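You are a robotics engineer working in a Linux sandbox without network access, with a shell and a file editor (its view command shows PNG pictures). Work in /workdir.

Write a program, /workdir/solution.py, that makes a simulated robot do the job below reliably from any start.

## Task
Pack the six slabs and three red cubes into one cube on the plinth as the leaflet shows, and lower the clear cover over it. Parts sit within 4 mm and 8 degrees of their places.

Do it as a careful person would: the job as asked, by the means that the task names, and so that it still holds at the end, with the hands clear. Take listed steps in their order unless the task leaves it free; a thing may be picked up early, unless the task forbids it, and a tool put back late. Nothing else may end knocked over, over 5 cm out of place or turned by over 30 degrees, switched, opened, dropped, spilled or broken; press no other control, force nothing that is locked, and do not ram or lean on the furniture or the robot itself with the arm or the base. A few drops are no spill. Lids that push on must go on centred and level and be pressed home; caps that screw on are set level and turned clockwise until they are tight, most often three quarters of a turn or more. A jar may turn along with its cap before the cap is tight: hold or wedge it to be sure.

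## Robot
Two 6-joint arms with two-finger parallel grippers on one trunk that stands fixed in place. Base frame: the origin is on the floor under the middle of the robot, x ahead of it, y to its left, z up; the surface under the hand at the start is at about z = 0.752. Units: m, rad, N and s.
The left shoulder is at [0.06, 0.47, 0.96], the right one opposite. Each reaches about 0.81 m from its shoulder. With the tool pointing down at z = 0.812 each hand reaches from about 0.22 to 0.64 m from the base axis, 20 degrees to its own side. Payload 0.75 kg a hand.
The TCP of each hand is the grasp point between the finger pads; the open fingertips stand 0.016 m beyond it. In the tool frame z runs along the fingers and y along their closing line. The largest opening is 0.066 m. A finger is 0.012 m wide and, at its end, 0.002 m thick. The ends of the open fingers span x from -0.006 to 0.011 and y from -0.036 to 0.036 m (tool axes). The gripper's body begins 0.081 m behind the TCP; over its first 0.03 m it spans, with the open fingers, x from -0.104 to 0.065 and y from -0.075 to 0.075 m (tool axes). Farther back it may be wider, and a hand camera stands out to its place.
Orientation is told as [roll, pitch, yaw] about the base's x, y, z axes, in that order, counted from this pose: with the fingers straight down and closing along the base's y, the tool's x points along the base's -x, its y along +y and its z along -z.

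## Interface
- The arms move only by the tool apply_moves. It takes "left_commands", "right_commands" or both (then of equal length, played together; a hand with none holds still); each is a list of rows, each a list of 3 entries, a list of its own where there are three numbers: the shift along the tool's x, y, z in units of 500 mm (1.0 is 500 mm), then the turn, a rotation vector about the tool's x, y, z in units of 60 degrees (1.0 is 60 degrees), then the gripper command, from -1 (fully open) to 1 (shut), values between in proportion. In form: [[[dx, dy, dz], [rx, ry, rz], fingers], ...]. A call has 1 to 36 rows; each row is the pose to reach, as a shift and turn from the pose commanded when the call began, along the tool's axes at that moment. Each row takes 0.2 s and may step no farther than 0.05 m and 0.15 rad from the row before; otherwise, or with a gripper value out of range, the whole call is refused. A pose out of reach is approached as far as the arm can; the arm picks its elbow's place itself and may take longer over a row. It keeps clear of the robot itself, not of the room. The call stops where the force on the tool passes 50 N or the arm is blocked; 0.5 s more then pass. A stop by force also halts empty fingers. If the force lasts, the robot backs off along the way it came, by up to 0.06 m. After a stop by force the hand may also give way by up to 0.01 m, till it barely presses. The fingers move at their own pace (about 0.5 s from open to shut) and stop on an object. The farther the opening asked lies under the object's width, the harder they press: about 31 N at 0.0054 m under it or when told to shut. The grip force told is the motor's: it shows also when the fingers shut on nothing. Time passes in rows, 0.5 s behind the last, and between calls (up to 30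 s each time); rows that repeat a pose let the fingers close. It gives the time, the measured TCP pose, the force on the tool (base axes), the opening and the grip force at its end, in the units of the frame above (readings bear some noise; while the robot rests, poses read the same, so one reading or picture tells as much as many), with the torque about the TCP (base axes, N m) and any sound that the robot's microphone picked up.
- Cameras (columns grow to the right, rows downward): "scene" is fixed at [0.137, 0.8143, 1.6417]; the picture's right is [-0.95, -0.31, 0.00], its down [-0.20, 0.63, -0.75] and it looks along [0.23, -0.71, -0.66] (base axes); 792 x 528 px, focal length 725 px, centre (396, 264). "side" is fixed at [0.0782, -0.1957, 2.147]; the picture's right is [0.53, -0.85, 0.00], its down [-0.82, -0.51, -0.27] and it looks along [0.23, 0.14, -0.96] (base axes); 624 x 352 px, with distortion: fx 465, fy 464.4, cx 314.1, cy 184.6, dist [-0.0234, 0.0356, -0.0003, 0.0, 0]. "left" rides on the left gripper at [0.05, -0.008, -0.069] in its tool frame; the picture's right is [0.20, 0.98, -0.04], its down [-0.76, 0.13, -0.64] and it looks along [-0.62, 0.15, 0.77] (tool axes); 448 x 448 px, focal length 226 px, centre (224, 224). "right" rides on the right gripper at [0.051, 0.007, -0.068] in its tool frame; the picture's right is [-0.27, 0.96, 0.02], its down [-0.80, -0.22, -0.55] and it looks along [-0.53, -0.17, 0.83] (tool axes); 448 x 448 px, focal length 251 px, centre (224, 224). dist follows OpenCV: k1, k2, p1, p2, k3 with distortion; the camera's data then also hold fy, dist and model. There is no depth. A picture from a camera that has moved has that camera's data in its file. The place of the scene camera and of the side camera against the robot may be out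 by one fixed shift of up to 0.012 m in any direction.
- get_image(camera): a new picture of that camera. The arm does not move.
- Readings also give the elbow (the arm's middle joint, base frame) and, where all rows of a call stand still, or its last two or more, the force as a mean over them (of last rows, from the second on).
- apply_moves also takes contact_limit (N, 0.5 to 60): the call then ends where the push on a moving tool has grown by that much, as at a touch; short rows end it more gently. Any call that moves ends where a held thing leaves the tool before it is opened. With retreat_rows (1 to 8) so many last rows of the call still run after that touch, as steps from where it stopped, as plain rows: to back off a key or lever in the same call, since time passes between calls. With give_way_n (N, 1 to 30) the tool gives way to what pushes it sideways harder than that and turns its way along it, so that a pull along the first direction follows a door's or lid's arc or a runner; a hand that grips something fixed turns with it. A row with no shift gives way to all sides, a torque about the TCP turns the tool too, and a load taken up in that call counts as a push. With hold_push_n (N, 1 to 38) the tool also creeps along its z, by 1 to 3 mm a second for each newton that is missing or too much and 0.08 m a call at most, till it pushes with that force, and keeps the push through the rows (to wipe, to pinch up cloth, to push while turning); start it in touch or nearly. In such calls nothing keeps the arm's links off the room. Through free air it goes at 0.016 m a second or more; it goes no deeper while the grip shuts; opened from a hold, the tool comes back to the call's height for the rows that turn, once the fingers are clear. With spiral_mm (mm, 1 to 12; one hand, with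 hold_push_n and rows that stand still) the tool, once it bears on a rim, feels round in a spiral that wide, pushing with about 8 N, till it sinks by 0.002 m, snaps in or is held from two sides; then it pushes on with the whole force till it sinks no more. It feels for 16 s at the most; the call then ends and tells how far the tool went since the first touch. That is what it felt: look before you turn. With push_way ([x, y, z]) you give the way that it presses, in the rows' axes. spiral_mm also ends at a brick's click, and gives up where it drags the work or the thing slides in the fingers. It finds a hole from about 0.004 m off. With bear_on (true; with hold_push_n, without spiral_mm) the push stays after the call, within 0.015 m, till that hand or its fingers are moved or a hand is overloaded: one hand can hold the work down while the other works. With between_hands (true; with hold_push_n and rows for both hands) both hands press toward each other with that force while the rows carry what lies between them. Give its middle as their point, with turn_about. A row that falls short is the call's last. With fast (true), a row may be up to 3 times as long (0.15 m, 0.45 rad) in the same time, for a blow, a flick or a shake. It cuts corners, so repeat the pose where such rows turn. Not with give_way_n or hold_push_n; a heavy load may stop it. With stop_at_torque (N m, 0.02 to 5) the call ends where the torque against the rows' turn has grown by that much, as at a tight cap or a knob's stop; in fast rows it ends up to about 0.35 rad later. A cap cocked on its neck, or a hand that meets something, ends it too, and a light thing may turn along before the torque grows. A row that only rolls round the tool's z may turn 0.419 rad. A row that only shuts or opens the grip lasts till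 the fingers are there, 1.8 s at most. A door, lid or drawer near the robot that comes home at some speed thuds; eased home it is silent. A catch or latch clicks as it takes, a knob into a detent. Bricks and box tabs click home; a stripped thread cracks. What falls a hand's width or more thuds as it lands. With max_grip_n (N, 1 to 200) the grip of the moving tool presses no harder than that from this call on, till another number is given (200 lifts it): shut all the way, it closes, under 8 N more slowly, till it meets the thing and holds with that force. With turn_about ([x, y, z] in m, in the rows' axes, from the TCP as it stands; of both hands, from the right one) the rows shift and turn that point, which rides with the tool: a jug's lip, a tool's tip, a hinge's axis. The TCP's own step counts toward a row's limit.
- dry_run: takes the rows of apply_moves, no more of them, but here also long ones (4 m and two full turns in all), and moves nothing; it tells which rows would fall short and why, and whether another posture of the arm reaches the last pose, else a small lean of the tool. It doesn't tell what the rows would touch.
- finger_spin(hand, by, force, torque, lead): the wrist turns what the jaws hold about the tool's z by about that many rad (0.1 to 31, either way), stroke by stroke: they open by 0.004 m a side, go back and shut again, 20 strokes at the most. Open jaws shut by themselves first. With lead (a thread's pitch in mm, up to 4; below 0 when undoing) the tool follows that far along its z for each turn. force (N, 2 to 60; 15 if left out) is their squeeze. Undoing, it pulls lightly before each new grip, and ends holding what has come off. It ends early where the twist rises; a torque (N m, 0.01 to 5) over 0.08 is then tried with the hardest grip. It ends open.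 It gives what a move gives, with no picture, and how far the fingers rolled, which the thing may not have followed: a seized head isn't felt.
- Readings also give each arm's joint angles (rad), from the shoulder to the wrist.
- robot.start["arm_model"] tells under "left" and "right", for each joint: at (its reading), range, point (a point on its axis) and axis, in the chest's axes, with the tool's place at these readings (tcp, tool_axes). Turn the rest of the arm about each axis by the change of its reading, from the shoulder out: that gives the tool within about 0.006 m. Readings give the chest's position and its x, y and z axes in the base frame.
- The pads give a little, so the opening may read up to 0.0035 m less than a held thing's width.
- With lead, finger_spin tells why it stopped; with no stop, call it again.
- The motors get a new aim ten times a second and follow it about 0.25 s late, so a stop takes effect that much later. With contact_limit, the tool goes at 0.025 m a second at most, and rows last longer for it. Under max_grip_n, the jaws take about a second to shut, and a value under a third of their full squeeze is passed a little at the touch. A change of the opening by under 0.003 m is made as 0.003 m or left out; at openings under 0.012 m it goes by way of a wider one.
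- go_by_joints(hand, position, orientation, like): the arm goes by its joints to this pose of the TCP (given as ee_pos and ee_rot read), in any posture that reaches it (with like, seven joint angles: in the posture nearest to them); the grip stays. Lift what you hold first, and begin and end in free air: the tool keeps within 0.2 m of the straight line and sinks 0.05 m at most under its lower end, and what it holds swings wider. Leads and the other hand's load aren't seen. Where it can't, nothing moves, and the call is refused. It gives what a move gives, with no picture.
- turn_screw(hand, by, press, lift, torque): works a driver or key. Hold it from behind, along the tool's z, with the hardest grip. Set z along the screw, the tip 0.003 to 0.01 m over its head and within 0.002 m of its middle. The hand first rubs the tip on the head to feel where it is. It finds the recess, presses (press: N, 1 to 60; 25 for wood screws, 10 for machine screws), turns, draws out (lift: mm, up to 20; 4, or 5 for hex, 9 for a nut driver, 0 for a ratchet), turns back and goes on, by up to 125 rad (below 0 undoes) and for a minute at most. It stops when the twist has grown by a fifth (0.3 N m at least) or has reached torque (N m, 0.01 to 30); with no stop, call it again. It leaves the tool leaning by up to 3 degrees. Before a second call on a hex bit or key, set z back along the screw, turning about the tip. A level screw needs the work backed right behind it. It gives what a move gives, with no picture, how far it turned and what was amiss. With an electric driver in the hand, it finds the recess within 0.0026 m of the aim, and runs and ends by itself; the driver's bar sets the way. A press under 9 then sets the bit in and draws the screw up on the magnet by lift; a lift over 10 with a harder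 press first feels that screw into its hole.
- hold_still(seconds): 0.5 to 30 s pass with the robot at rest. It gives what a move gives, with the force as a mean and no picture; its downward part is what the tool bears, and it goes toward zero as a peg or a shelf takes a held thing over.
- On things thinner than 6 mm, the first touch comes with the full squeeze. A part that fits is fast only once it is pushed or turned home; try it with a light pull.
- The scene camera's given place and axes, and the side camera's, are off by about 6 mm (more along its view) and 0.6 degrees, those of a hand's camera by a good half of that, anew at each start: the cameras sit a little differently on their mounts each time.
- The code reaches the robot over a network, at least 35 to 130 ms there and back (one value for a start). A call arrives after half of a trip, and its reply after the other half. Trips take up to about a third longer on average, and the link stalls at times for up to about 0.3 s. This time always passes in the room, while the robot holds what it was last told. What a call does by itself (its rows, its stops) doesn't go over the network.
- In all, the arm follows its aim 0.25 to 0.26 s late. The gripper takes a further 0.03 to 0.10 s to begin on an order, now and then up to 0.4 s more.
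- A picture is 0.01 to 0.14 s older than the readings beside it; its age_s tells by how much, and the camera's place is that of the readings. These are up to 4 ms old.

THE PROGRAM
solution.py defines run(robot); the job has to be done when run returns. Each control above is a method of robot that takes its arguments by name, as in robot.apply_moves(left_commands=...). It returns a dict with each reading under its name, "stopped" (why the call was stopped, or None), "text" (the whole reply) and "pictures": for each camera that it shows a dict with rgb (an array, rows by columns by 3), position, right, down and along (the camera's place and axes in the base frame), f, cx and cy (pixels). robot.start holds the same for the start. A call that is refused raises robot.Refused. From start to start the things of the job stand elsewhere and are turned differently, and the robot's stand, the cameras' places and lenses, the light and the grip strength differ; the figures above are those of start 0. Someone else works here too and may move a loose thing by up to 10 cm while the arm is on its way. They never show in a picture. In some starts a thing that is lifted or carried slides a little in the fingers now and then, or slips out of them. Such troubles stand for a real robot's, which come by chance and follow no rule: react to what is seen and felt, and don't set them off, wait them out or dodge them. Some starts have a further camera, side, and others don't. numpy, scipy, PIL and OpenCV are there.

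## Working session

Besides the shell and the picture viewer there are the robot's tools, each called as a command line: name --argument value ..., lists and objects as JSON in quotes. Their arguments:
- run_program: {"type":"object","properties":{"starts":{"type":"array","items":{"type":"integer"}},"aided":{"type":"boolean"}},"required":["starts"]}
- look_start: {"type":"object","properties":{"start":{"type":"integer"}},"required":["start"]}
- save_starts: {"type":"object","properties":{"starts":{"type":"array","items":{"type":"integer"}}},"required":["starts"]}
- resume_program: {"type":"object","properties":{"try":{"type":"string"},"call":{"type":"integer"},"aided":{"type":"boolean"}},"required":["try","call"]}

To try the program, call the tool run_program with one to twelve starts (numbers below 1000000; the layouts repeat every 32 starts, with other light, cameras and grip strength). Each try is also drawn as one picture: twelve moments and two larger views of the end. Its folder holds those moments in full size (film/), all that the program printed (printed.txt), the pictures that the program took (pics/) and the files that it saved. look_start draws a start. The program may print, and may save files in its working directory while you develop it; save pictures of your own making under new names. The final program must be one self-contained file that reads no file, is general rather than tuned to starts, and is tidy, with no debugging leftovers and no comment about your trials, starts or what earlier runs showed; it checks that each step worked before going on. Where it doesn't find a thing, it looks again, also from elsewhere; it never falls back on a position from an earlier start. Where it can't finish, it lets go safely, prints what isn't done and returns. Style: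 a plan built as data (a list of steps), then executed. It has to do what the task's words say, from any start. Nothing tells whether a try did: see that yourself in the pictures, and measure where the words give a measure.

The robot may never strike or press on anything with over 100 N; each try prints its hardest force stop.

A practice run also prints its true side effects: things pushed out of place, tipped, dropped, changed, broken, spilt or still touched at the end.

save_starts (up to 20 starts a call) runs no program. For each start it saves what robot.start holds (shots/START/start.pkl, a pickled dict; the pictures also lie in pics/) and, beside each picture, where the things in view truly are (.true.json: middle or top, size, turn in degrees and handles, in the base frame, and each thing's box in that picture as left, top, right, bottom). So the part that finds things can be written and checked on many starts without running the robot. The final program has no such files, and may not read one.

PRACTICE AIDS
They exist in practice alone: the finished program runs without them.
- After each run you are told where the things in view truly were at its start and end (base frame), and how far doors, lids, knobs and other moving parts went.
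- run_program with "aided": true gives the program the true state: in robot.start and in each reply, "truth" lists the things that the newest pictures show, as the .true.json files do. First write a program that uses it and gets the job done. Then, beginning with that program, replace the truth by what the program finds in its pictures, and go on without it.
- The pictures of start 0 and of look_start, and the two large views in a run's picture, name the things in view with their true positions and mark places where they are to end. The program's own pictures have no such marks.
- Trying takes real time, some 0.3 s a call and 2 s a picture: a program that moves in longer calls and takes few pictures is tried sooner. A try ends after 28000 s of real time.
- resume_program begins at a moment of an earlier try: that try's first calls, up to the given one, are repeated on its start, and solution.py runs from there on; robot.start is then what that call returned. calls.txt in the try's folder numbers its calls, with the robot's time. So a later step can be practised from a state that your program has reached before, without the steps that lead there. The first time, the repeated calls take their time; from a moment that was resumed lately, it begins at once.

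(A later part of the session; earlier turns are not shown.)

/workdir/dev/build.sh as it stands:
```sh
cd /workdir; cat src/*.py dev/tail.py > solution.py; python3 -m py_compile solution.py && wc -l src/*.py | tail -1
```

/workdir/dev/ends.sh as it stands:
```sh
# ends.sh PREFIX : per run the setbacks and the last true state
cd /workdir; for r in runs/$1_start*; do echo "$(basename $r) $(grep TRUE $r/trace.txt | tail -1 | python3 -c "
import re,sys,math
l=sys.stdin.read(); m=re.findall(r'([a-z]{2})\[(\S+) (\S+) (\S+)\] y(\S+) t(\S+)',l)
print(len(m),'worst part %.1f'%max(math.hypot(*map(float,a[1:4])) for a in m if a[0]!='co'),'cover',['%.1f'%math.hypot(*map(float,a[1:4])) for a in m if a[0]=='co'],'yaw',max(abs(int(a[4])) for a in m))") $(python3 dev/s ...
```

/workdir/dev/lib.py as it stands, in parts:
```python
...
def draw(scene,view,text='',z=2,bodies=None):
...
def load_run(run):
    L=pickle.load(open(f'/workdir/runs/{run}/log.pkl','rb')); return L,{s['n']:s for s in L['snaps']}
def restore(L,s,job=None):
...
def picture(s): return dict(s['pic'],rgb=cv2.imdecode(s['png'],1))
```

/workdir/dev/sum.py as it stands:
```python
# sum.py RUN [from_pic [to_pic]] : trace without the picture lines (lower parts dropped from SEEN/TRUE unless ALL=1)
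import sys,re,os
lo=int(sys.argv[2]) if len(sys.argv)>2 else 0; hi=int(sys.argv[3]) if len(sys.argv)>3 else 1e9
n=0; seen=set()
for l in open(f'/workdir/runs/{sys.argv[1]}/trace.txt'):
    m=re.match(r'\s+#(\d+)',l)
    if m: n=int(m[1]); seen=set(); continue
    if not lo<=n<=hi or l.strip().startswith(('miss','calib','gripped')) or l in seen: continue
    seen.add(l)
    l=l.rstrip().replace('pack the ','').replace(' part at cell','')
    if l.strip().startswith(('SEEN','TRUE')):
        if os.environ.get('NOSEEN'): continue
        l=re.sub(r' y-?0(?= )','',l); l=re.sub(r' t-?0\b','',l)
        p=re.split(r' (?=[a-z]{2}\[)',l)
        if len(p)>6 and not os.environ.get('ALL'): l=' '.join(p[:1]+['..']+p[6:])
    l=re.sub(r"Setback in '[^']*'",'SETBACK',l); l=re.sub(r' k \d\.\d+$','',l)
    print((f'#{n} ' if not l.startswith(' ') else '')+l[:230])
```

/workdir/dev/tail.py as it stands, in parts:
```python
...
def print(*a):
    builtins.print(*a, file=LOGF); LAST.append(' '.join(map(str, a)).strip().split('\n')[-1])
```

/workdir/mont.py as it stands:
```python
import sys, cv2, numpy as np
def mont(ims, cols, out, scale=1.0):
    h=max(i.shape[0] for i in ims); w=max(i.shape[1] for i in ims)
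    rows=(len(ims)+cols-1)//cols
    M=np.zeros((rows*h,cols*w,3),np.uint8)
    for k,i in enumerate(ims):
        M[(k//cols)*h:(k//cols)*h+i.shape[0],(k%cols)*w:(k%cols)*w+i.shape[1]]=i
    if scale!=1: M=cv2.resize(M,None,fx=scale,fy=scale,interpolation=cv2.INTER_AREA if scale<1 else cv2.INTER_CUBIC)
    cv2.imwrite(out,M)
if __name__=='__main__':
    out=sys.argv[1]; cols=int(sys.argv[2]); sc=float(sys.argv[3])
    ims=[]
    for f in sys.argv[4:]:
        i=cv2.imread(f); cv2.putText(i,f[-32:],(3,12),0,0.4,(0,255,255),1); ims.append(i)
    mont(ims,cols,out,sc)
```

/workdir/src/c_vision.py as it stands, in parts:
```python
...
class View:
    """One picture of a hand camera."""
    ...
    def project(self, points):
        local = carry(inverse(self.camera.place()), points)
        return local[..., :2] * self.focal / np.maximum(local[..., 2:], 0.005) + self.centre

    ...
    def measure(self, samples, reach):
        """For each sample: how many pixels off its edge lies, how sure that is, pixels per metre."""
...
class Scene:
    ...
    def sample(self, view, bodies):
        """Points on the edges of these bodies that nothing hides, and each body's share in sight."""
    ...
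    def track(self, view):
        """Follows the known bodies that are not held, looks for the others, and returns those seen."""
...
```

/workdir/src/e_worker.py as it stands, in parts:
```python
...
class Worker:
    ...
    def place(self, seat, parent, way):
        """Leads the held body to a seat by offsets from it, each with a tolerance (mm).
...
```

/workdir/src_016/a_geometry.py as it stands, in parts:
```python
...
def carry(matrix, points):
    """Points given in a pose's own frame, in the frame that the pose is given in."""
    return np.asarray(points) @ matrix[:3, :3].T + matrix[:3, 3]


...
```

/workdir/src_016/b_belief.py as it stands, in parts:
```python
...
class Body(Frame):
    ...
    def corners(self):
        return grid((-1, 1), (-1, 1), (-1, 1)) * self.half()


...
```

```bash
cd /workdir/dev && export OPENBLAS_NUM_THREADS=1 && cat t_rep.py && cat > t_cedge.py <<'EOF'
from lib import *
# residuals of the held cover's edges, by kind of edge
np.set_printoptions(precision=1)
for run in sys.argv[1:]:
    if not os.path.exists(f'../runs/{run}/log.pkl'): continue
    L,S=load_run(run); j=None; c=0
    for n in sorted(S):
        j=restore(L,S[n],j)
        if j.held is j.cover:
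            c+=1
            if c==3:
                p=picture(S[n]); v=View(p,j.arm); s,_=j.scene.sample(v,[j.cover]); m,su,g=v.measure(s,3)
                print(run[4:],n,' '.join('%s%d:%d/%.0f%%/%+.1f'%('TtFf'[e//4],e%4,(s.edge==e).sum(),100*(su[s.edge==e]*(abs(m[s.edge==e])<1.5)).mean(),np.median(m[s.edge==e]/g[s.edge==e])*1e3) for e in np.unique(s.edge)))
                break
EOF
python3 t_cedge.py $(ls ../runs | grep -e ^016)
```

```text
# replay: t_rep.py RUN a-b [chain] : re-track logged pictures with the present code
from lib import *
def notes():
    o=[]
    for k,*a in TR:
        if k=='track': o.append(' '.join('%s%d/%d'%(b.kind[:2],m.share*10,m.found*10) for b,m in zip(a[1],a[2]) if m.share))
        elif k=='again' and (not a[3] or a[2].found>a[3]+.05): o.append('AGAIN %s %.2f/%.2f>%.2f/%d'%(a[1].kind,a[2].share,a[3],a[2].found,a[2].edges))
        elif k=='find' and a[2].found>.85 and a[2].share>.5: o.append('F:%s%d/%d/%d'%(a[1].kind[:3],a[2].share*10,a[2].found*100,a[2].edges))
        elif k=='plausible': o.append('P%.1f,%.2f,%.0f'%(a[1],a[2],a[3]*1e3))
    return ' | '.join(dict.fromkeys(o))
def replay(L,s,j=None):
    if j is None: j=restore(L,s)
    else:
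        j.arm=[a for a in j.arms if a.side==s['arm']][0]; ang,j.arm.opening=s['arms'][j.arms.index(j.arm)]; j.arm.follow(camera_pose(s['pic'])@inverse(j.arm.bracket),ang)
    TR.clear(); j.view=View(picture(s),j.arm); j.seen=j.scene.track(j.view); return j
if __name__=='__main__':
    ims=[]; chain='chain' in sys.argv
    for a in sys.argv[1:]:
        if a=='chain': continue
        if '_' in a: L,S=load_run(a); j=None; continue
        a=a.split('-')
        for n in range(int(a[0]),int(a[-1])+1):
            t=time.time(); j=replay(L,S[n],j if chain else None); ims.append(draw(j.scene,j.view,str(n),1)[:330])
            print(n,'%.1fs k%d'%(time.time()-t,len(j.scene.known())),notes()[:260],*((j.held.value[:3,3]*1e3,j.held.value[:2,2]/DEG) if j.held else ()))
    mont(ims,min(4,len(ims)),'/workdir/tmp/a.png')
start100 151 T0:30/100%/-0.1 T1:30/100%/-0.1 T2:12/100%/-0.2 T3:10/100%/-0.1 t0:30/83%/-0.2 t1:30/100%/-0.1 t2:11/100%/-0.3 t3:11/100%/-0.3 F0:24/0%/+1.9 F1:23/98%/-0.0 F2:6/100%/-0.3 F3:9/99%/-0.2 f0:23/52%/+0.9 f1:22/81%/+0.3 f2:6/100%/+0.0 f3:9/100%/-0.0
start101 169 T0:8/100%/+0.0 T1:20/100%/+0.0 T2:30/93%/-0.0 T3:17/100%/-0.1 t0:8/100%/-0.6 t1:20/100%/+0.0 t2:30/97%/-0.3 t3:17/76%/-0.1 F0:1/100%/-0.2 F1:25/87%/+0.1 F2:27/96%/+0.0 F3:21/75%/-0.1 f0:2/100%/+0.1 f1:24/90%/+0.3 f3:20/22%/-2.1
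start102 165 T0:10/90%/-0.1 T1:13/100%/+0.0 T2:30/100%/+0.0 T3:30/100%/-0.1 t0:10/100%/-0.3 t1:13/100%/-0.1 t2:30/89%/-0.0 t3:30/100%/-0.1 F0:21/86%/-0.2 F1:26/84%/-0.2 F2:18/100%/-0.1 F3:23/91%/-0.1 f0:21/89%/+0.0 f1:24/73%/+0.1
start108 187 T0:7/100%/+0.5 T1:20/100%/+0.0 T2:30/100%/-0.2 T3:16/100%/-0.0 t0:7/100%/-0.8 t1:20/85%/-0.1 t2:30/100%/-0.1 t3:15/100%/-0.1 F1:20/100%/+0.0 F2:23/0%/-2.1 F3:14/99%/-0.1 f1:19/87%/+0.3 f2:22/100%/-0.1 f3:14/64%/-0.2
start109 162 T0:3/100%/+0.1 T1:7/100%/-0.2 T2:30/100%/+0.1 T3:30/100%/-0.1 t0:4/100%/-0.5 t1:6/100%/-0.2 t2:30/99%/+0.0 t3:29/90%/-0.2 F0:10/89%/-0.1 F1:16/87%/-0.2 F2:24/100%/+0.1 F3:22/89%/-0.1 f0:10/99%/+0.1 f1:16/85%/+0.1 f3:21/88%/+0.5
start111 173 T0:30/100%/-0.2 T1:13/100%/-0.0 T2:10/100%/-0.1 T3:27/100%/-0.0 t0:30/100%/-0.2 t1:11/86%/-0.2 t2:10/100%/-0.2 t3:26/90%/-0.1 F0:23/3%/-2.3 F1:12/100%/-0.4 F2:3/100%/-0.6 F3:22/96%/-0.0 f0:22/100%/+0.8 f1:12/83%/+0.1 f2:3/100%/+0.3 f3:21/97%/+0.2
start33 171 T0:30/100%/+0.0 T1:9/100%/+0.2 T2:13/100%/-0.3 T3:30/100%/-0.0 t0:30/76%/-0.0 t1:1/100%/-0.7 t2:12/100%/-0.1 t3:30/97%/-0.0 F0:24/83%/-0.1 F1:11/82%/+0.1 F2:22/86%/-0.3 F3:27/98%/+0.1 f0:23/85%/+0.3 f1:10/60%/+0.2 f2:21/47%/-0.2
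start76 157 T0:30/100%/-0.1 T1:9/100%/+0.2 T2:11/99%/-0.2 T3:30/100%/-0.1 t0:27/100%/+0.0 t1:9/100%/-0.4 t2:9/100%/-0.1 t3:30/99%/-0.1 F0:21/81%/+0.1 F1:10/100%/-0.1 F2:17/72%/-0.2 F3:23/97%/+0.0 f0:20/83%/+0.3 f1:10/100%/-0.1 f2:16/25%/-1.4
start97 194 T0:14/100%/-0.1 T1:30/100%/-0.1 T2:22/95%/-0.1 T3:10/100%/-0.0 t0:14/96%/-0.0 t1:30/100%/-0.1 t2:21/100%/-0.0 t3:10/100%/-0.3 F0:16/99%/+0.1 F1:25/7%/+0.6 F2:22/94%/+0.1 f0:15/99%/+0.3 f1:24/100%/-0.1 f2:21/42%/-2.1
```

```bash
cd /workdir && for s in 111 76 97; do awk '/STEP lower/{exit} /SEEN|TRUE|STEP/{a=b;b=c;c=$0} END{print a;print b;print c}' runs/016_start$s/trace.txt | cut -c1-260; done; cd dev; OPENBLAS_NUM_THREADS=1 python3 - <<'EOF'
from lib import *
L,S=load_run('016_start111'); j=restore(L,S[181]); v=View(picture(S[180]),j.arm); j=restore(L,S[180],j); j.scene.track(v)
im=draw(j.scene,v,'',4,bodies=[]); 
c=v.project(carry(j.cover.place(),j.cover.corners()))*4; lo=np.int32(np.maximum(c.min(0)-30,0)); hi=np.int32(c.max(0)+30)
im2=draw(j.scene,v,'',4)
mont([im[lo[1]:hi[1],lo[0]:hi[0]],im2[lo[1]:hi[1],lo[0]:hi[0]]],2,'/workdir/tmp/a.png')
EOF
```

```text
STEP pack the red part at cell (2, 2, 2) call 462 k 1.061
  SEEN [353.9 10.3] cr[0.2 -0.6 0.8] y-0 t0 re[0.5 -0.3 0.5] y0 t0 re[0.0 0.0 0.0] y0 t0 gr[0.1 -0.3 0.3] y0 t0 bl[-0.1 -0.2 0.2] y0 t0 cr[-0.1 -0.7 0.8] y-0 t0 gr[-0.5 -1.1 0.0] y-1 t0 bl[0.8 -0.4 0.4] y-1 t0 re[0.8 -0.1 -0.3] y1 t0
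  TRUE [352.0 8.0] cr[1.1 -0.6 -0.2] y0 t0 re[1.3 -0.9 -0.2] y0 t0 re[1.6 -1.5 -0.7] y0 t0 gr[0.7 -0.2 0.0] y0 t0 bl[0.9 -0.5 0.0] y0 t0 cr[1.2 -2.1 -0.2] y0 t0 gr[0.9 -1.3 -0.4] y0 t0 bl[1.7 -1.3 -0.4] y-1 t0 re[1.3 -0.9 -0.2] y1 t0
STEP pack the red part at cell (2, 2, 2) call 406 k 0.946
  SEEN [353.5 8.1] cr[0.1 -0.5 0.7] y-0 t0 re[0.8 -0.4 0.2] y0 t0 re[-0.0 -0.0 -0.0] y0 t0 gr[0.3 -0.5 0.6] y-0 t0 bl[-0.0 -0.3 0.0] y0 t0 cr[-0.9 -0.4 0.7] y-0 t0 gr[-0.6 0.1 0.9] y-1 t0 bl[-0.3 -0.4 0.7] y-0 t0 re[-1.3 1.9 0.1] y-1 t0
  TRUE [348.0 10.0] cr[0.4 -0.9 0.1] y0 t0 re[1.3 -0.9 0.1] y0 t0 re[1.0 -1.0 -0.6] y0 t0 gr[1.0 -0.9 -0.3] y0 t0 bl[0.9 0.0 -0.3] y-1 t0 cr[0.5 -1.2 -0.3] y-1 t0 gr[0.9 -0.1 0.1] y-1 t0 bl[1.1 -1.1 0.1] y0 t0 re[0.7 1.9 -0.3] y-1 t0
STEP pack the red part at cell (2, 2, 2) call 490 k 0.965
  SEEN [357.0 11.5] cr[0.6 -0.1 0.7] y-0 t0 re[0.3 -0.3 0.5] y0 t0 re[0.0 -0.0 0.0] y-0 t0 gr[0.3 0.0 0.7] y0 t0 bl[-0.3 -0.2 0.2] y0 t0 cr[-1.1 0.9 0.7] y0 t0 gr[-1.9 0.2 -0.1] y-0 t0 bl[-0.4 -1.0 0.5] y-1 t0 re[-0.8 -0.4 0.6] y-0 t0
  TRUE [355.0 8.0] cr[0.3 1.1 -0.3] y0 t0 re[0.1 -0.1 -0.3] y0 t0 re[-0.2 1.0 -0.4] y0 t0 gr[0.1 0.4 0.1] y0 t0 bl[-0.6 1.1 0.1] y0 t0 cr[-1.0 1.8 -0.6] y1 t0 gr[-1.3 0.4 -0.0] y0 t0 bl[0.4 -0.1 -0.0] y-0 t0 re[-0.1 0.1 -0.6] y-1 t0
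```

View /workdir/tmp/a.png

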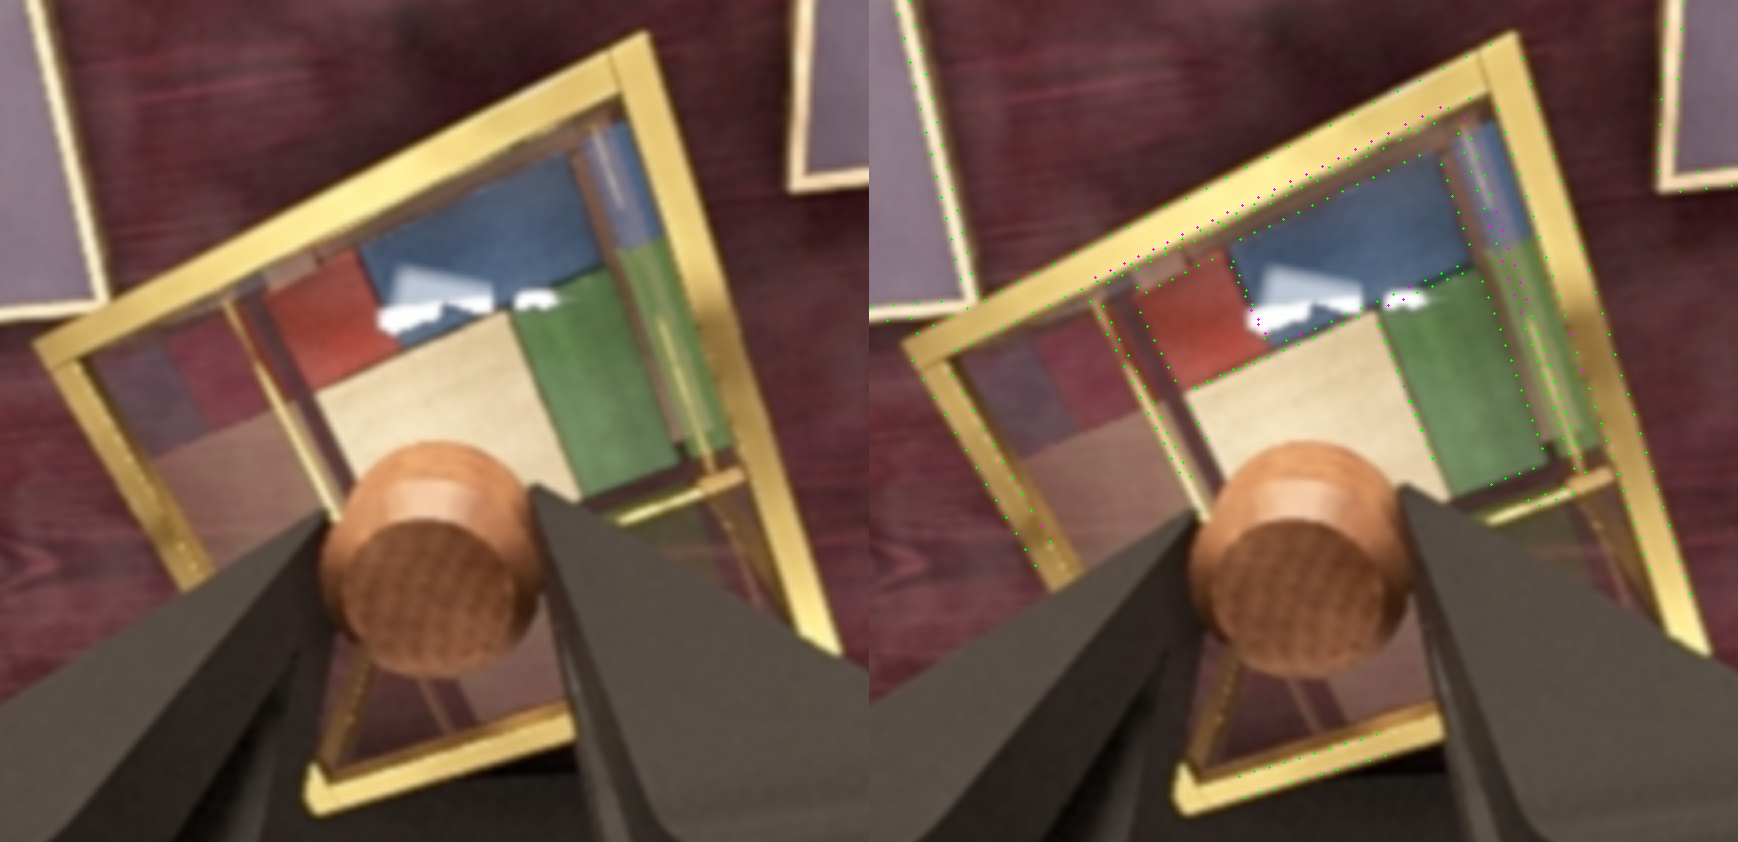

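```bash
cd /workdir && bash dev/build.sh && rm -rf src_017 && cp -r src src_017
df -h /workdir | tail -1
```

```text
 1826 total
/dev/vda        252G   16G   66G  19% /
```

run_program --starts '[106,128,129,130,131,132,133,135,137,143]' --aided true

```text
start 106: the program ran to its end; ended at 868 s after 659 calls; force stops 0; side effects: none; picture: runs/017_start106/film.png
truly, at the start (base frame, m): cube puzzle plinth middle [0.442, -0.015, 0.763], turned -48.0 degrees; cream slab middle [0.428, -0.148, 0.774], turned -179.0 degrees; red cube middle [0.461, 0.233, 0.774], turned 138.0 degrees; red cube middle [0.43, 0.175, 0.774], turned -75.0 degrees; green slab middle [0.613, 0.197, 0.785], turned -17.0 degrees; blue slab middle [0.538, 0.221, 0.785], turned -145.0 degrees; cream slab middle [0.384, -0.24, 0.769], turned -152.0 degrees; green slab middle [0.5, 0.13, 0.785], turned 43.0 degrees; blue slab middle [0.551, 0.082, 0.785], turned 77.0 degrees; red cube middle [0.585, 0.152, 0.774], turned 147.0 degrees; clear cover middle [0.542, -0.209, 0.81], turned -54.0 degrees; purple parts board middle [0.509, -0.195, 0.757], turned -92.0 degrees; yellow square middle [0.512, 0.69, 0.756], turned -56.0 degrees; purple small triangle middle [0.522, 0.765, 0.756], turned -16.0 degrees; teal small triangle middle [0.502, 0.615, 0.756], turned -86.0 degrees; cherry puzzle frame middle [0.515, -0.4, 0.788], turned -12.0 degrees
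truly, at the end (base frame, m): cube puzzle plinth middle [0.427, 0.013, 0.763], turned -48.0 degrees; cream slab middle [0.413, 0.014, 0.827], turned 132.0 degrees; red cube middle [0.428, 0.013, 0.804], turned 42.0 degrees; red cube middle [0.427, -0.019, 0.782], turned -138.0 degrees; green slab middle [0.435, -0.011, 0.816], turned 42.0 degrees; blue slab middle [0.404, 0.006, 0.793], turned 42.0 degrees; cream slab middle [0.444, 0.013, 0.782], turned 42.0 degrees; green slab middle [0.422, 0.038, 0.793], turned 42.0 degrees; blue slab middle [0.453, 0.02, 0.816], turned 42.0 degrees; red cube middle [0.43, 0.045, 0.827], turned -138.0 degrees; clear cover middle [0.428, 0.014, 0.822], turned -47.0 degrees; cherry puzzle frame middle [0.515, -0.4, 0.788], turned -12.0 degrees; code card middle [0.434, -0.554, 0.753], turned -88.0 degrees; upper cherry bar middle [0.514, -0.404, 0.776], turned 33.0 degrees; lower cherry bar middle [0.514, -0.404, 0.776], turned -57.0 degrees; small corner cube piece middle [0.502, 0.42, 0.761], turned -75.0 degrees
done 226 347MB The cube is packed and covered.

start 128: the program ran to its end; ended at 941 s after 704 calls; force stops 0; side effects: none; picture: runs/017_start128/film.png
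truly, at the start (base frame, m): cube puzzle plinth middle [0.483, -0.007, 0.764], turned -95.0 degrees; cream slab middle [0.491, -0.121, 0.773], turned -77.0 degrees; red cube middle [0.435, 0.195, 0.775], turned 65.0 degrees; red cube middle [0.431, 0.13, 0.775], turned -50.0 degrees; green slab middle [0.608, 0.157, 0.787], turned -92.0 degrees; blue slab middle [0.505, 0.229, 0.787], turned 69.0 degrees; cream slab middle [0.424, -0.233, 0.775], turned 77.0 degrees; green slab middle [0.591, 0.075, 0.787], turned 173.0 degrees; blue slab middle [0.434, 0.257, 0.787], turned 52.0 degrees; red cube middle [0.607, 0.213, 0.775], turned 166.0 degrees; clear cover middle [0.519, -0.256, 0.815], turned 85.0 degrees; purple parts board middle [0.485, -0.215, 0.758], turned -92.0 degrees; purple parts board middle [0.515, 0.165, 0.758], turned -101.0 degrees; ell-shaped cube piece middle [0.505, 0.33, 0.763], turned -46.0 degrees
truly, at the end (base frame, m): cube puzzle plinth middle [0.477, -0.001, 0.764], turned -97.0 degrees; cream slab middle [0.467, 0.012, 0.834], turned -6.0 degrees; red cube middle [0.478, -0.001, 0.809], turned -97.0 degrees; red cube middle [0.451, -0.023, 0.785], turned 173.0 degrees; green slab middle [0.493, 0.022, 0.797], turned 174.0 degrees; blue slab middle [0.501, -0.017, 0.822], turned 174.0 degrees; cream slab middle [0.488, -0.015, 0.785], turned 83.0 degrees; green slab middle [0.463, -0.025, 0.822], turned 174.0 degrees; blue slab middle [0.455, 0.013, 0.797], turned 174.0 degrees; red cube middle [0.505, 0.02, 0.834], turned 84.0 degrees; clear cover middle [0.477, -0.002, 0.828], turned -6.0 degrees; small corner cube piece middle [0.473, 0.406, 0.763], turned -59.0 degrees; zigzag cube piece middle [0.488, 0.51, 0.763], turned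 -148.0 degrees; ell-shaped cube piece middle [0.505, 0.33, 0.763], turned -46.0 degrees; cherry puzzle frame middle [0.555, -0.409, 0.789], turned -8.0 degrees; teal small triangle middle [0.471, 0.603, 0.766], turned -82.0 degrees
done 241 363MB The cube is packed and covered.

start 129: the program ran to its end; ended at 950 s after 701 calls; force stops 0; side effects: none; picture: runs/017_start129/film.png
truly, at the start (base frame, m): cube puzzle plinth middle [0.482, -0.02, 0.761], turned 168.0 degrees; cream slab middle [0.437, -0.171, 0.772], turned -108.0 degrees; red cube middle [0.417, 0.141, 0.772], turned 27.0 degrees; red cube middle [0.392, 0.18, 0.761], turned -53.0 degrees; green slab middle [0.448, 0.209, 0.784], turned -40.0 degrees; blue slab middle [0.581, 0.243, 0.784], turned -143.0 degrees; cream slab middle [0.367, -0.283, 0.766], turned 138.0 degrees; green slab middle [0.551, 0.199, 0.784], turned 154.0 degrees; blue slab middle [0.502, 0.175, 0.784], turned -95.0 degrees; red cube middle [0.487, 0.105, 0.772], turned -83.0 degrees; clear cover middle [0.505, -0.207, 0.809], turned -109.0 degrees; yellow square middle [0.446, 0.689, 0.754], turned -52.0 degrees; purple parts board middle [0.487, -0.207, 0.755], turned -112.0 degrees; purple small triangle middle [0.451, 0.765, 0.754], turned -12.0 degrees; teal small triangle middle [0.444, 0.614, 0.762], turned -82.0 degrees; zigzag cube piece middle [0.457, 0.513, 0.759], turned -94.0 degrees
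truly, at the end (base frame, m): cube puzzle plinth middle [0.466, -0.016, 0.761], turned 169.0 degrees; cream slab middle [0.475, -0.03, 0.78], turned 79.0 degrees; red cube middle [0.466, -0.016, 0.803], turned 169.0 degrees; red cube middle [0.493, 0.002, 0.826], turned 79.0 degrees; green slab middle [0.451, -0.037, 0.815], turned 169.0 degrees; blue slab middle [0.446, -0.001, 0.792], turned 169.0 degrees; cream slab middle [0.457, -0.003, 0.826], turned -11.0 degrees; green slab middle [0.482, 0.004, 0.792], turned 169.0 degrees; blue slab middle [0.487, -0.032, 0.815], turned -11.0 degrees; red cube middle [0.439, -0.035, 0.78], turned 79.0 degrees; clear cover middle [0.465, -0.017, 0.821], turned 169.0 degrees; small corner cube piece middle [0.445, 0.427, 0.759], turned -122.0 degrees; ell-shaped cube piece middle [0.454, 0.342, 0.769], turned -116.0 degrees; zigzag cube piece middle [0.457, 0.513, 0.759], turned -94.0 degrees; cherry puzzle frame middle [0.511, -0.398, 0.784], turned -9.0 degrees; code card middle [0.439, -0.556, 0.75], turned -84.0 degrees
done 237 369MB The cube is packed and covered.

start 130: the program ran to its end; ended at 1023 s after 690 calls; force stops 0; side effects: none; picture: runs/017_start130/film.png
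truly, at the start (base frame, m): cube puzzle plinth middle [0.392, 0.046, 0.769], turned -13.0 degrees; cream slab middle [0.398, -0.078, 0.78], turned 71.0 degrees; red cube middle [0.604, 0.281, 0.78], turned -28.0 degrees; red cube middle [0.386, 0.201, 0.769], turned 16.0 degrees; green slab middle [0.532, 0.211, 0.791], turned 10.0 degrees; blue slab middle [0.454, 0.225, 0.791], turned -22.0 degrees; cream slab middle [0.414, -0.226, 0.78], turned -6.0 degrees; green slab middle [0.602, 0.208, 0.791], turned -127.0 degrees; blue slab middle [0.452, 0.293, 0.791], turned 157.0 degrees; red cube middle [0.427, 0.147, 0.78], turned -172.0 degrees; clear cover middle [0.509, -0.189, 0.817], turned -141.0 degrees; purple parts board middle [0.427, -0.146, 0.763], turned -58.0 degrees; ell-shaped cube piece middle [0.472, 0.389, 0.768], turned -72.0 degrees; purple parts board middle [0.514, 0.221, 0.763], turned -99.0 degrees; left-screw cube piece middle [0.562, 0.352, 0.778], turned 85.0 degrees; small corner cube piece middle [0.452, 0.472, 0.778], turned -135.0 degrees
truly, at the end (base frame, m): cube puzzle plinth middle [0.364, 0.048, 0.769], turned -12.0 degrees; cream slab middle [0.374, 0.035, 0.789], turned -102.0 degrees; red cube middle [0.393, 0.067, 0.836], turned -102.0 degrees; red cube middle [0.365, 0.048, 0.813], turned 118.0 degrees; green slab middle [0.381, 0.069, 0.801], turned -12.0 degrees; blue slab middle [0.344, 0.065, 0.801], turned 168.0 degrees; cream slab middle [0.356, 0.062, 0.836], turned 78.0 degrees; green slab middle [0.349, 0.028, 0.824], turned 168.0 degrees; blue slab middle [0.387, 0.032, 0.824], turned 168.0 degrees; red cube middle [0.337, 0.03, 0.789], turned -12.0 degrees; clear cover middle [0.365, 0.048, 0.831],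 turned 168.0 degrees; small corner cube piece middle [0.452, 0.472, 0.778], turned -135.0 degrees; code card middle [0.424, -0.505, 0.759], turned -87.0 degrees; ell-shaped cube piece middle [0.472, 0.389, 0.768], turned -72.0 degrees; cherry puzzle frame middle [0.503, -0.35, 0.795], turned -11.0 degrees; upper cherry bar middle [0.502, -0.354, 0.782], turned 34.0 degrees
truly, parts that move: sliding lid of the secret box slides from 0 (shut) to 68 (open) mm: 0 at the start, 0 to 0 on the way, 0 at the end
done 229 364MB The cube is packed and covered.

start 131: the program ran to its end; ended at 1630 s after 1016 calls; force stops 0; side effects: none; picture: runs/017_start131/film.png
truly, at the start (base frame, m): cube puzzle plinth middle [0.408, -0.04, 0.754], turned -165.0 degrees; cream slab middle [0.432, -0.18, 0.765], turned 8.0 degrees; red cube middle [0.477, 0.056, 0.758], turned 150.0 degrees; red cube middle [0.427, 0.2, 0.765], turned 101.0 degrees; green slab middle [0.486, 0.16, 0.777], turned -165.0 degrees; blue slab middle [0.478, 0.215, 0.777], turned 15.0 degrees; cream slab middle [0.406, -0.259, 0.765], turned -58.0 degrees; green slab middle [0.582, 0.136, 0.777], turned 151.0 degrees; blue slab middle [0.561, 0.212, 0.777], turned -119.0 degrees; red cube middle [0.526, 0.119, 0.765], turned -152.0 degrees; clear cover middle [0.539, -0.259, 0.805], turned 39.0 degrees; purple parts board middle [0.475, -0.223, 0.747], turned -94.0 degrees; purple parts board middle [0.506, 0.161, 0.747], turned -88.0 degrees; ell-shaped cube piece middle [0.464, 0.307, 0.751], turned -85.0 degrees; small corner cube piece middle [0.442, 0.385, 0.751], turned -83.0 degrees; left-screw cube piece middle [0.56, 0.298, 0.76], turned 95.0 degrees
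truly, at the end (base frame, m): cube puzzle plinth middle [0.355, 0.015, 0.754], turned -166.0 degrees; cream slab middle [0.37, 0.006, 0.775], turned -166.0 degrees; red cube middle [0.356, 0.016, 0.8], turned -76.0 degrees; red cube middle [0.337, -0.016, 0.775], turned 104.0 degrees; green slab middle [0.361, 0.043, 0.787], turned -166.0 degrees; blue slab middle [0.328, 0.021, 0.787], turned -166.0 degrees; cream slab middle [0.34, 0.025, 0.825], turned 14.0 degrees; green slab middle [0.349, -0.012, 0.812], turned -166.0 degrees; blue slab middle [0.383, 0.008, 0.812], turned 14.0 degrees; red cube middle [0.374, 0.046, 0.825], turned -76.0 degrees; clear cover middle [0.479, -0.186, 0.796], turned 39.0 degrees; purple parts board middle [0.475, -0.223, 0.747], turned -94.0 degrees; cherry puzzle frame middle [0.547, -0.424, 0.778], turned -7.0 degrees; upper cherry bar middle [0.547, -0.428, 0.766], turned 38.0 degrees; lower cherry bar middle [0.547, -0.428, 0.766], turned -52.0 degrees; block cube leaflet middle [0.741, -0.122, 0.866], turned -91.0 degrees
truly, parts that move: sliding lid of the secret box slides from 0 (shut) to 67 (open) mm: 0 at the start, 0 to 0 on the way, 0 at the end
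done 331 472MB RuntimeError: dev cut

start 132: the program ran to its end; ended at 842 s after 623 calls; force stops 0; side effects: none; picture: runs/017_start132/film.png
truly, at the start (base frame, m): cube puzzle plinth middle [0.454, 0.068, 0.755], turned 67.0 degrees; cream slab middle [0.422, -0.088, 0.765], turned 50.0 degrees; red cube middle [0.553, 0.284, 0.765], turned 8.0 degrees; red cube middle [0.492, 0.312, 0.765], turned 74.0 degrees; green slab middle [0.595, 0.271, 0.777], turned 105.0 degrees; blue slab middle [0.415, 0.254, 0.777], turned -3.0 degrees; cream slab middle [0.467, -0.157, 0.765], turned -117.0 degrees; green slab middle [0.596, 0.182, 0.777], turned -75.0 degrees; blue slab middle [0.509, 0.261, 0.777], turned -170.0 degrees; red cube middle [0.415, 0.199, 0.765], turned -65.0 degrees; clear cover middle [0.566, -0.164, 0.803], turned 97.0 degrees; purple parts board middle [0.51, 0.238, 0.748], turned -103.0 degrees; purple parts board middle [0.519, -0.135, 0.748], turned -88.0 degrees; ell-shaped cube piece middle [0.454, 0.403, 0.754], turned -58.0 degrees; left-screw cube piece middle [0.549, 0.366, 0.765], turned 22.0 degrees; small corner cube piece middle [0.421, 0.485, 0.754], turned -70.0 degrees
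truly, at the end (base frame, m): cube puzzle plinth middle [0.421, 0.051, 0.755], turned 67.0 degrees; cream slab middle [0.428, 0.037, 0.774], turned 67.0 degrees; red cube middle [0.452, 0.064, 0.821], turned 157.0 degrees; green slab middle [0.442, 0.069, 0.786], turned -23.0 degrees; blue slab middle [0.439, 0.032, 0.809], turned -23.0 degrees; cream slab middle [0.416, 0.067, 0.821], turned -23.0 degrees; green slab middle [0.402, 0.035, 0.809], turned 157.0 degrees; blue slab middle [0.405, 0.071, 0.786], turned -23.0 degrees; red cube middle [0.391, 0.039, 0.774], turned -23.0 degrees; clear cover middle [0.421, 0.052, 0.816], turned 67.0 degrees; small corner cube piece middle [0.421, 0.485, 0.754], turned -70.0 degrees; ell-shaped cube piece middle [0.454, 0.403, 0.754], turned -58.0 degrees; zigzag cube piece middle [0.433, 0.577, 0.754], turned -104.0 degrees; code card middle [0.514, -0.491, 0.745], turned -80.0 degrees; left-screw cube piece middle [0.549, 0.366, 0.765], turned 22.0 degrees; tee-shaped cube piece middle [0.522, 0.581, 0.764], turned -31.0 degrees
truly, parts that move: timer dial turns from 0 (shut) to 355 (open) degrees: 0 at the start, 0 to 0 on the way, 0 at the end
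done 214 358MB The cube is packed and covered.

start 133: the program ran to its end; ended at 861 s after 617 calls; force stops 0; side effects: none; picture: runs/017_start133/film.png
truly, at the start (base frame, m): cube puzzle plinth middle [0.492, -0.054, 0.755], turned -13.0 degrees; cream slab middle [0.387, -0.199, 0.766], turned 81.0 degrees; red cube middle [0.387, 0.15, 0.766], turned -161.0 degrees; red cube middle [0.369, 0.097, 0.766], turned -58.0 degrees; green slab middle [0.553, 0.114, 0.777], turned 53.0 degrees; blue slab middle [0.455, 0.183, 0.777], turned -67.0 degrees; cream slab middle [0.387, -0.29, 0.766], turned 117.0 degrees; green slab middle [0.524, 0.042, 0.777], turned -24.0 degrees; blue slab middle [0.451, 0.123, 0.777], turned 5.0 degrees; red cube middle [0.452, 0.064, 0.766], turned 131.0 degrees; clear cover middle [0.511, -0.191, 0.803], turned 124.0 degrees; purple parts board middle [0.464, -0.238, 0.749], turned -91.0 degrees; purple parts board middle [0.468, 0.116, 0.749], turned -101.0 degrees; ell-shaped cube piece middle [0.42, 0.288, 0.763], turned -98.0 degrees; block cube leaflet middle [0.698, -0.136, 0.874], turned -88.0 degrees; left-screw cube piece middle [0.492, 0.269, 0.762], turned 161.0 degrees
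truly, at the end (base frame, m): cube puzzle plinth middle [0.475, -0.052, 0.755], turned -12.0 degrees; cream slab middle [0.485, -0.066, 0.774], turned -102.0 degrees; red cube middle [0.449, -0.07, 0.774], turned -12.0 degrees; red cube middle [0.476, -0.052, 0.797], turned 78.0 degrees; green slab middle [0.492, -0.032, 0.785], turned -12.0 degrees; blue slab middle [0.457, -0.036, 0.785], turned 168.0 degrees; cream slab middle [0.468, -0.039, 0.819], turned -102.0 degrees; green slab middle [0.461, -0.072, 0.808], turned 168.0 degrees; blue slab middle [0.496, -0.068, 0.808], turned 168.0 degrees; red cube middle [0.503, -0.035, 0.819], turned 168.0 degrees; clear cover middle [0.475, -0.053, 0.814], turned -102.0 degrees; zigzag cube piece middle [0.392, 0.443, 0.754], turned -45.0 degrees; small corner cube piece middle [0.38, 0.379, 0.753], turned -103.0 degrees; teal small triangle middle [0.369, 0.559, 0.748], turned -78.0 degrees; tee-shaped cube piece middle [0.471, 0.472, 0.754], turned -34.0 degrees; ell-shaped cube piece middle [0.42, 0.288, 0.763], turned -98.0 degrees
done 214 337MB The cube is packed and covered.

start 135: the program ran to its end; ended at 795 s after 586 calls; force stops 0; side effects: none; picture: runs/017_start135/film.png
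truly, at the start (base frame, m): cube puzzle plinth middle [0.465, 0.023, 0.756], turned -68.0 degrees; cream slab middle [0.431, -0.14, 0.767], turned 7.0 degrees; red cube middle [0.419, 0.286, 0.767], turned 43.0 degrees; red cube middle [0.449, 0.215, 0.767], turned -66.0 degrees; green slab middle [0.597, 0.279, 0.78], turned 56.0 degrees; blue slab middle [0.595, 0.145, 0.78], turned -179.0 degrees; cream slab middle [0.425, -0.221, 0.767], turned -26.0 degrees; green slab middle [0.499, 0.289, 0.78], turned 90.0 degrees; blue slab middle [0.501, 0.228, 0.78], turned -66.0 degrees; red cube middle [0.582, 0.222, 0.767], turned 50.0 degrees; clear cover middle [0.56, -0.157, 0.808], turned -164.0 degrees; purple parts board middle [0.505, -0.166, 0.748], turned -72.0 degrees; purple parts board middle [0.503, 0.228, 0.748], turned -88.0 degrees; cherry puzzle frame middle [0.538, -0.358, 0.779], turned -7.0 degrees; upper cherry bar middle [0.537, -0.361, 0.767], turned 38.0 degrees; lower cherry bar middle [0.537, -0.362, 0.767], turned -52.0 degrees
truly, at the end (base frame, m): cube puzzle plinth middle [0.448, 0.049, 0.756], turned -67.0 degrees; cream slab middle [0.466, 0.042, 0.777], turned 113.0 degrees; red cube middle [0.436, 0.015, 0.777], turned -157.0 degrees; red cube middle [0.449, 0.049, 0.803], turned 113.0 degrees; green slab middle [0.451, 0.078, 0.79], turned -157.0 degrees; blue slab middle [0.478, 0.047, 0.816], turned -157.0 degrees; cream slab middle [0.433, 0.056, 0.829], turned -67.0 degrees; green slab middle [0.447, 0.02, 0.816], turned 23.0 degrees; blue slab middle [0.421, 0.051, 0.79], turned 23.0 degrees; red cube middle [0.463, 0.083, 0.829], turned -67.0 degrees; clear cover middle [0.448, 0.05, 0.823], turned -158.0 degrees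; small corner cube piece middle [0.439, 0.464, 0.752], turned -80.0 degrees; ell-shaped cube piece middle [0.464, 0.391, 0.753], turned -46.0 degrees; zigzag cube piece middle [0.448, 0.547, 0.753], turned -98.0 degrees; code card middle [0.471, -0.518, 0.744], turned -82.0 degrees; cherry puzzle frame middle [0.538, -0.358, 0.779], turned -7.0 degrees
done 204 326MB The cube is packed and covered.

start 137: the program ran to its end; ended at 941 s after 685 calls; force stops 0; side effects: none; picture: runs/017_start137/film.png
truly, at the start (base frame, m): cube puzzle plinth middle [0.492, -0.04, 0.768], turned -86.0 degrees; cream slab middle [0.505, -0.188, 0.779], turned -179.0 degrees; red cube middle [0.462, 0.203, 0.779], turned -68.0 degrees; red cube middle [0.43, 0.176, 0.779], turned 99.0 degrees; green slab middle [0.566, 0.185, 0.791], turned 3.0 degrees; blue slab middle [0.512, 0.209, 0.791], turned -16.0 degrees; cream slab middle [0.428, -0.304, 0.779], turned 166.0 degrees; green slab middle [0.519, 0.144, 0.791], turned -15.0 degrees; blue slab middle [0.585, 0.13, 0.791], turned -158.0 degrees; red cube middle [0.508, 0.104, 0.779], turned 84.0 degrees; clear cover middle [0.524, -0.282, 0.816], turned -116.0 degrees; purple parts board middle [0.508, 0.149, 0.762], turned -96.0 degrees; purple parts board middle [0.499, -0.236, 0.762], turned -89.0 degrees; ell-shaped cube piece middle [0.475, 0.31, 0.766], turned -111.0 degrees; left-screw cube piece middle [0.553, 0.287, 0.776], turned 121.0 degrees; small corner cube piece middle [0.445, 0.394, 0.767], turned -54.0 degrees
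truly, at the end (base frame, m): cube puzzle plinth middle [0.492, -0.035, 0.768], turned -86.0 degrees; cream slab middle [0.504, -0.046, 0.787], turned 4.0 degrees; red cube middle [0.471, -0.06, 0.787], turned 94.0 degrees; red cube middle [0.492, -0.036, 0.81], turned -86.0 degrees; green slab middle [0.482, -0.059, 0.822], turned 4.0 degrees; blue slab middle [0.468, -0.026, 0.799], turned -176.0 degrees; cream slab middle [0.48, -0.025, 0.833], turned -176.0 degrees; green slab middle [0.502, -0.012, 0.799], turned -176.0 degrees; blue slab middle [0.516, -0.046, 0.822], turned -176.0 degrees; red cube middle [0.513, -0.011, 0.833], turned -176.0 degrees; clear cover middle [0.49, -0.036, 0.828], turned -86.0 degrees; small corner cube piece middle [0.445, 0.394, 0.767], turned -54.0 degrees; zigzag cube piece middle [0.459, 0.485, 0.766], turned 86.0 degrees; ell-shaped cube piece middle [0.475, 0.31, 0.766], turned -111.0 degrees; cherry puzzle frame middle [0.537, -0.426, 0.793], turned -8.0 degrees; upper cherry bar middle [0.536, -0.43, 0.782], turned 37.0 degrees
done 231 349MB The cube is packed and covered.

start 143: the program ran to its end; ended at 1036 s after 730 calls; force stops 0; side effects: none; picture: runs/017_start143/film.png
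truly, at the start (base frame, m): 
truly, at the end (base frame, m): 
truly, parts that move: sliding lid of the secret box slides from 0 (shut) to 71 (open) mm: 0 at the start, 0 to 0 on the way, 0 at the end
done 241 362MB The cube is packed and covered.
```

```bash
cd /workdir && bash dev/ends.sh 017; grep TRUE runs/017_start130/trace.txt | sed -n '3p;$p' | cut -c1-200; python3 dev/sum.py 017_start131 | cut -c1-150 | tail -50
```

```text
017_start106 10 worst part 2.2 cover ['1.5'] yaw 1 #98 stopped in row 6 (right hand): the held thin;
017_start128 10 worst part 1.8 cover ['1.0'] yaw 1 #25 the work is not where it was;
017_start129 10 worst part 1.0 cover ['1.5'] yaw 0 #169 stopped in row 11 (right hand): the held th;#182 stopped in row 6 (right hand): the held thi;
017_start130 10 worst part 2.4 cover ['1.1'] yaw 40 #176 stopped in row 6 (right hand): the held thi;
017_start131 9 worst part 1.4 cover [] yaw 0 #54 the part caught on something;#210 stopped in row 7 (right hand): the held thi;#276 a cover thing is not to be found;
017_start132 10 worst part 1.7 cover ['1.1'] yaw 0 #20 the work is not where it was;
017_start133 10 worst part 1.9 cover ['1.1'] yaw 0 
017_start135 10 worst part 1.9 cover ['1.1'] yaw 1 
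017_start137 10 worst part 1.1 cover ['2.3'] yaw 0 #20 the work is not where it was;
017_start143 10 worst part 2.3 cover ['1.6'] yaw 1 #15 the plinth thing is no longer where it was;
  TRUE [342.0 18.0] cr[0.7 -0.9 0.2] y0 t0 re[1.1 -0.5 0.2] y0 t0 re[-1.3 0.6 0.5] y-44 t0
  TRUE [364.0 48.0] cr[0.7 1.2 0.3] y0 t0 re[0.9 0.4 0.3] y0 t0 re[1.0 0.2 0.7] y40 t0 gr[0.5 0.5 0.5] y0 t0 bl[0.5 0.7 0.5] y0 t0 cr[1.1 0.2 0.1] y0 t0 gr[1.3 0.9 -0.1] y0 t0 bl[2.2 0.9 -0.1] y0 t0 r
  SEEN [353.2 14.3] .. cr[0.7 0.2 0.9] gr[0.5 -0.2 0.1] y1
  TRUE [355.0 15.0] .. cr[1.4 0.5 -0.3] gr[1.2 0.2 -0.7]
#171 STEP blue (2, 0, 1) call 517
  grip left blue [559.1 211.2 777.9] lean 10 10 w [49.9 63.9] cost 0.3
   hold blue 0.99>0.99 [ 0.2 -0.3  0.  -0.4  0.4  0. ]
  SEEN [353.7 13.4] .. cr[0.4 1.3 0.9] gr[-0.4 0.3 -0.1] bl[-0.1 -0.9 0.4]
  TRUE [355.0 15.0] .. cr[0.4 0.8 -0.3] gr[0.2 0.4 -0.7] bl[0.3 -1.0 -0.7]
#191 STEP red (2, 2, 2) call 566
  grip left red [524.4 117.7 765.0] lean 10 10 w [24.7 38.7] cost 0.1
   hold red 1.00>1.00 [ 0.7 -1.6  0.5  0.2  1.2  0. ]
  SEEN [354.0 13.3] .. cr[-0.6 1.5 0.9] y-1 gr[-0.4 0.5 -0.1] y-1 bl[0.0 -0.8 0.4] y-1 re[0.6 0.3 -0.0]
  TRUE [355.0 15.0] .. cr[0.4 0.8 -0.3] gr[0.2 0.4 -0.7] bl[0.3 -1.0 -0.7] re[0.8 0.3 -0.3]
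#207 STEP lower the cover over the cube call 609
  grip right cover [539.2 -261.4 791.5] lean 10 10 w [24.7 38.7] cost 0.4
   stopped stopped in row 7 (right hand): the held thing left the tool; the commanded pose is now the measured one
#210 SETBACK: stopped in row 7 (right hand): the held thing left the tool; the commanded pose is now the measured one
#210 STEP lower the cover over the cube call 621
  SEEN [354.3 13.2] .. cr[-0.8 1.6 0.9] gr[-0.4 0.8 -0.1] y-1 bl[0.1 -0.5 0.5] re[0.6 0.6 0.1]
  TRUE [355.0 15.0] .. cr[0.4 0.8 -0.3] gr[0.2 0.4 -0.7] bl[0.3 -1.0 -0.7] re[0.8 0.3 -0.3]
#276 SETBACK: a cover thing is not to be found
#276 STEP lower the cover over the cube call 834
  SEEN [354.0 13.0] .. cr[-0.5 2.0 0.9] y-1 gr[-0.1 1.2 0.3] y-1 t1 bl[0.1 -0.2 0.6] y-1 re[0.7 0.8 0.2] y-1
  TRUE [355.0 15.0] .. cr[0.4 0.8 -0.3] gr[0.2 0.4 -0.7] bl[0.3 -1.0 -0.7] re[0.8 0.3 -0.3]
#331 Traceback (most recent call last):
  File "solution.py", line 1908, in run
    try: real_run(Spy(robot))
         ~~~~~~~~^^^^^^^^^^^^
  File "solution.py", line 1817, in run
    step.action(job, *step.details)
    ~~~~~~~~~~~^^^^^^^^^^^^^^^^^^^^
  File "solution.py", line 1686, in lower_cover
    self.find_all()
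    ~~~~~~~~~~~~~^^
  File "solution.py", line 1185, in find_all
    if kind != "board" and not self.search(kind):
                               ~~~~~~~~~~~^^^^^^
  File "solution.py", line 1180, in search
    self.look_at(spot, 0.26, heading * DEG, kind)
    ~~~~~~~~~~~~^^^^^^^^^^^^^^^^^^^^^^^^^^^^^^^^^
  File "solution.py", line 1144, in look_at
    return self.look(sought)
           ~~~~~~~~~^^^^^^^^
  File "solution.py", line 1101, in look
    trace("picture", self, picture)
    ~~~~~^^^^^^^^^^^^^^^^^^^^^^^^^^
  File "solution.py", line 1865, in trace
    if DEV['n'] > 330: raise RuntimeError('dev cut')
                       ^^^^^^^^^^^^^^^^^^^^^^^^^^^^^
#331 RuntimeError: dev cut
#331 
```

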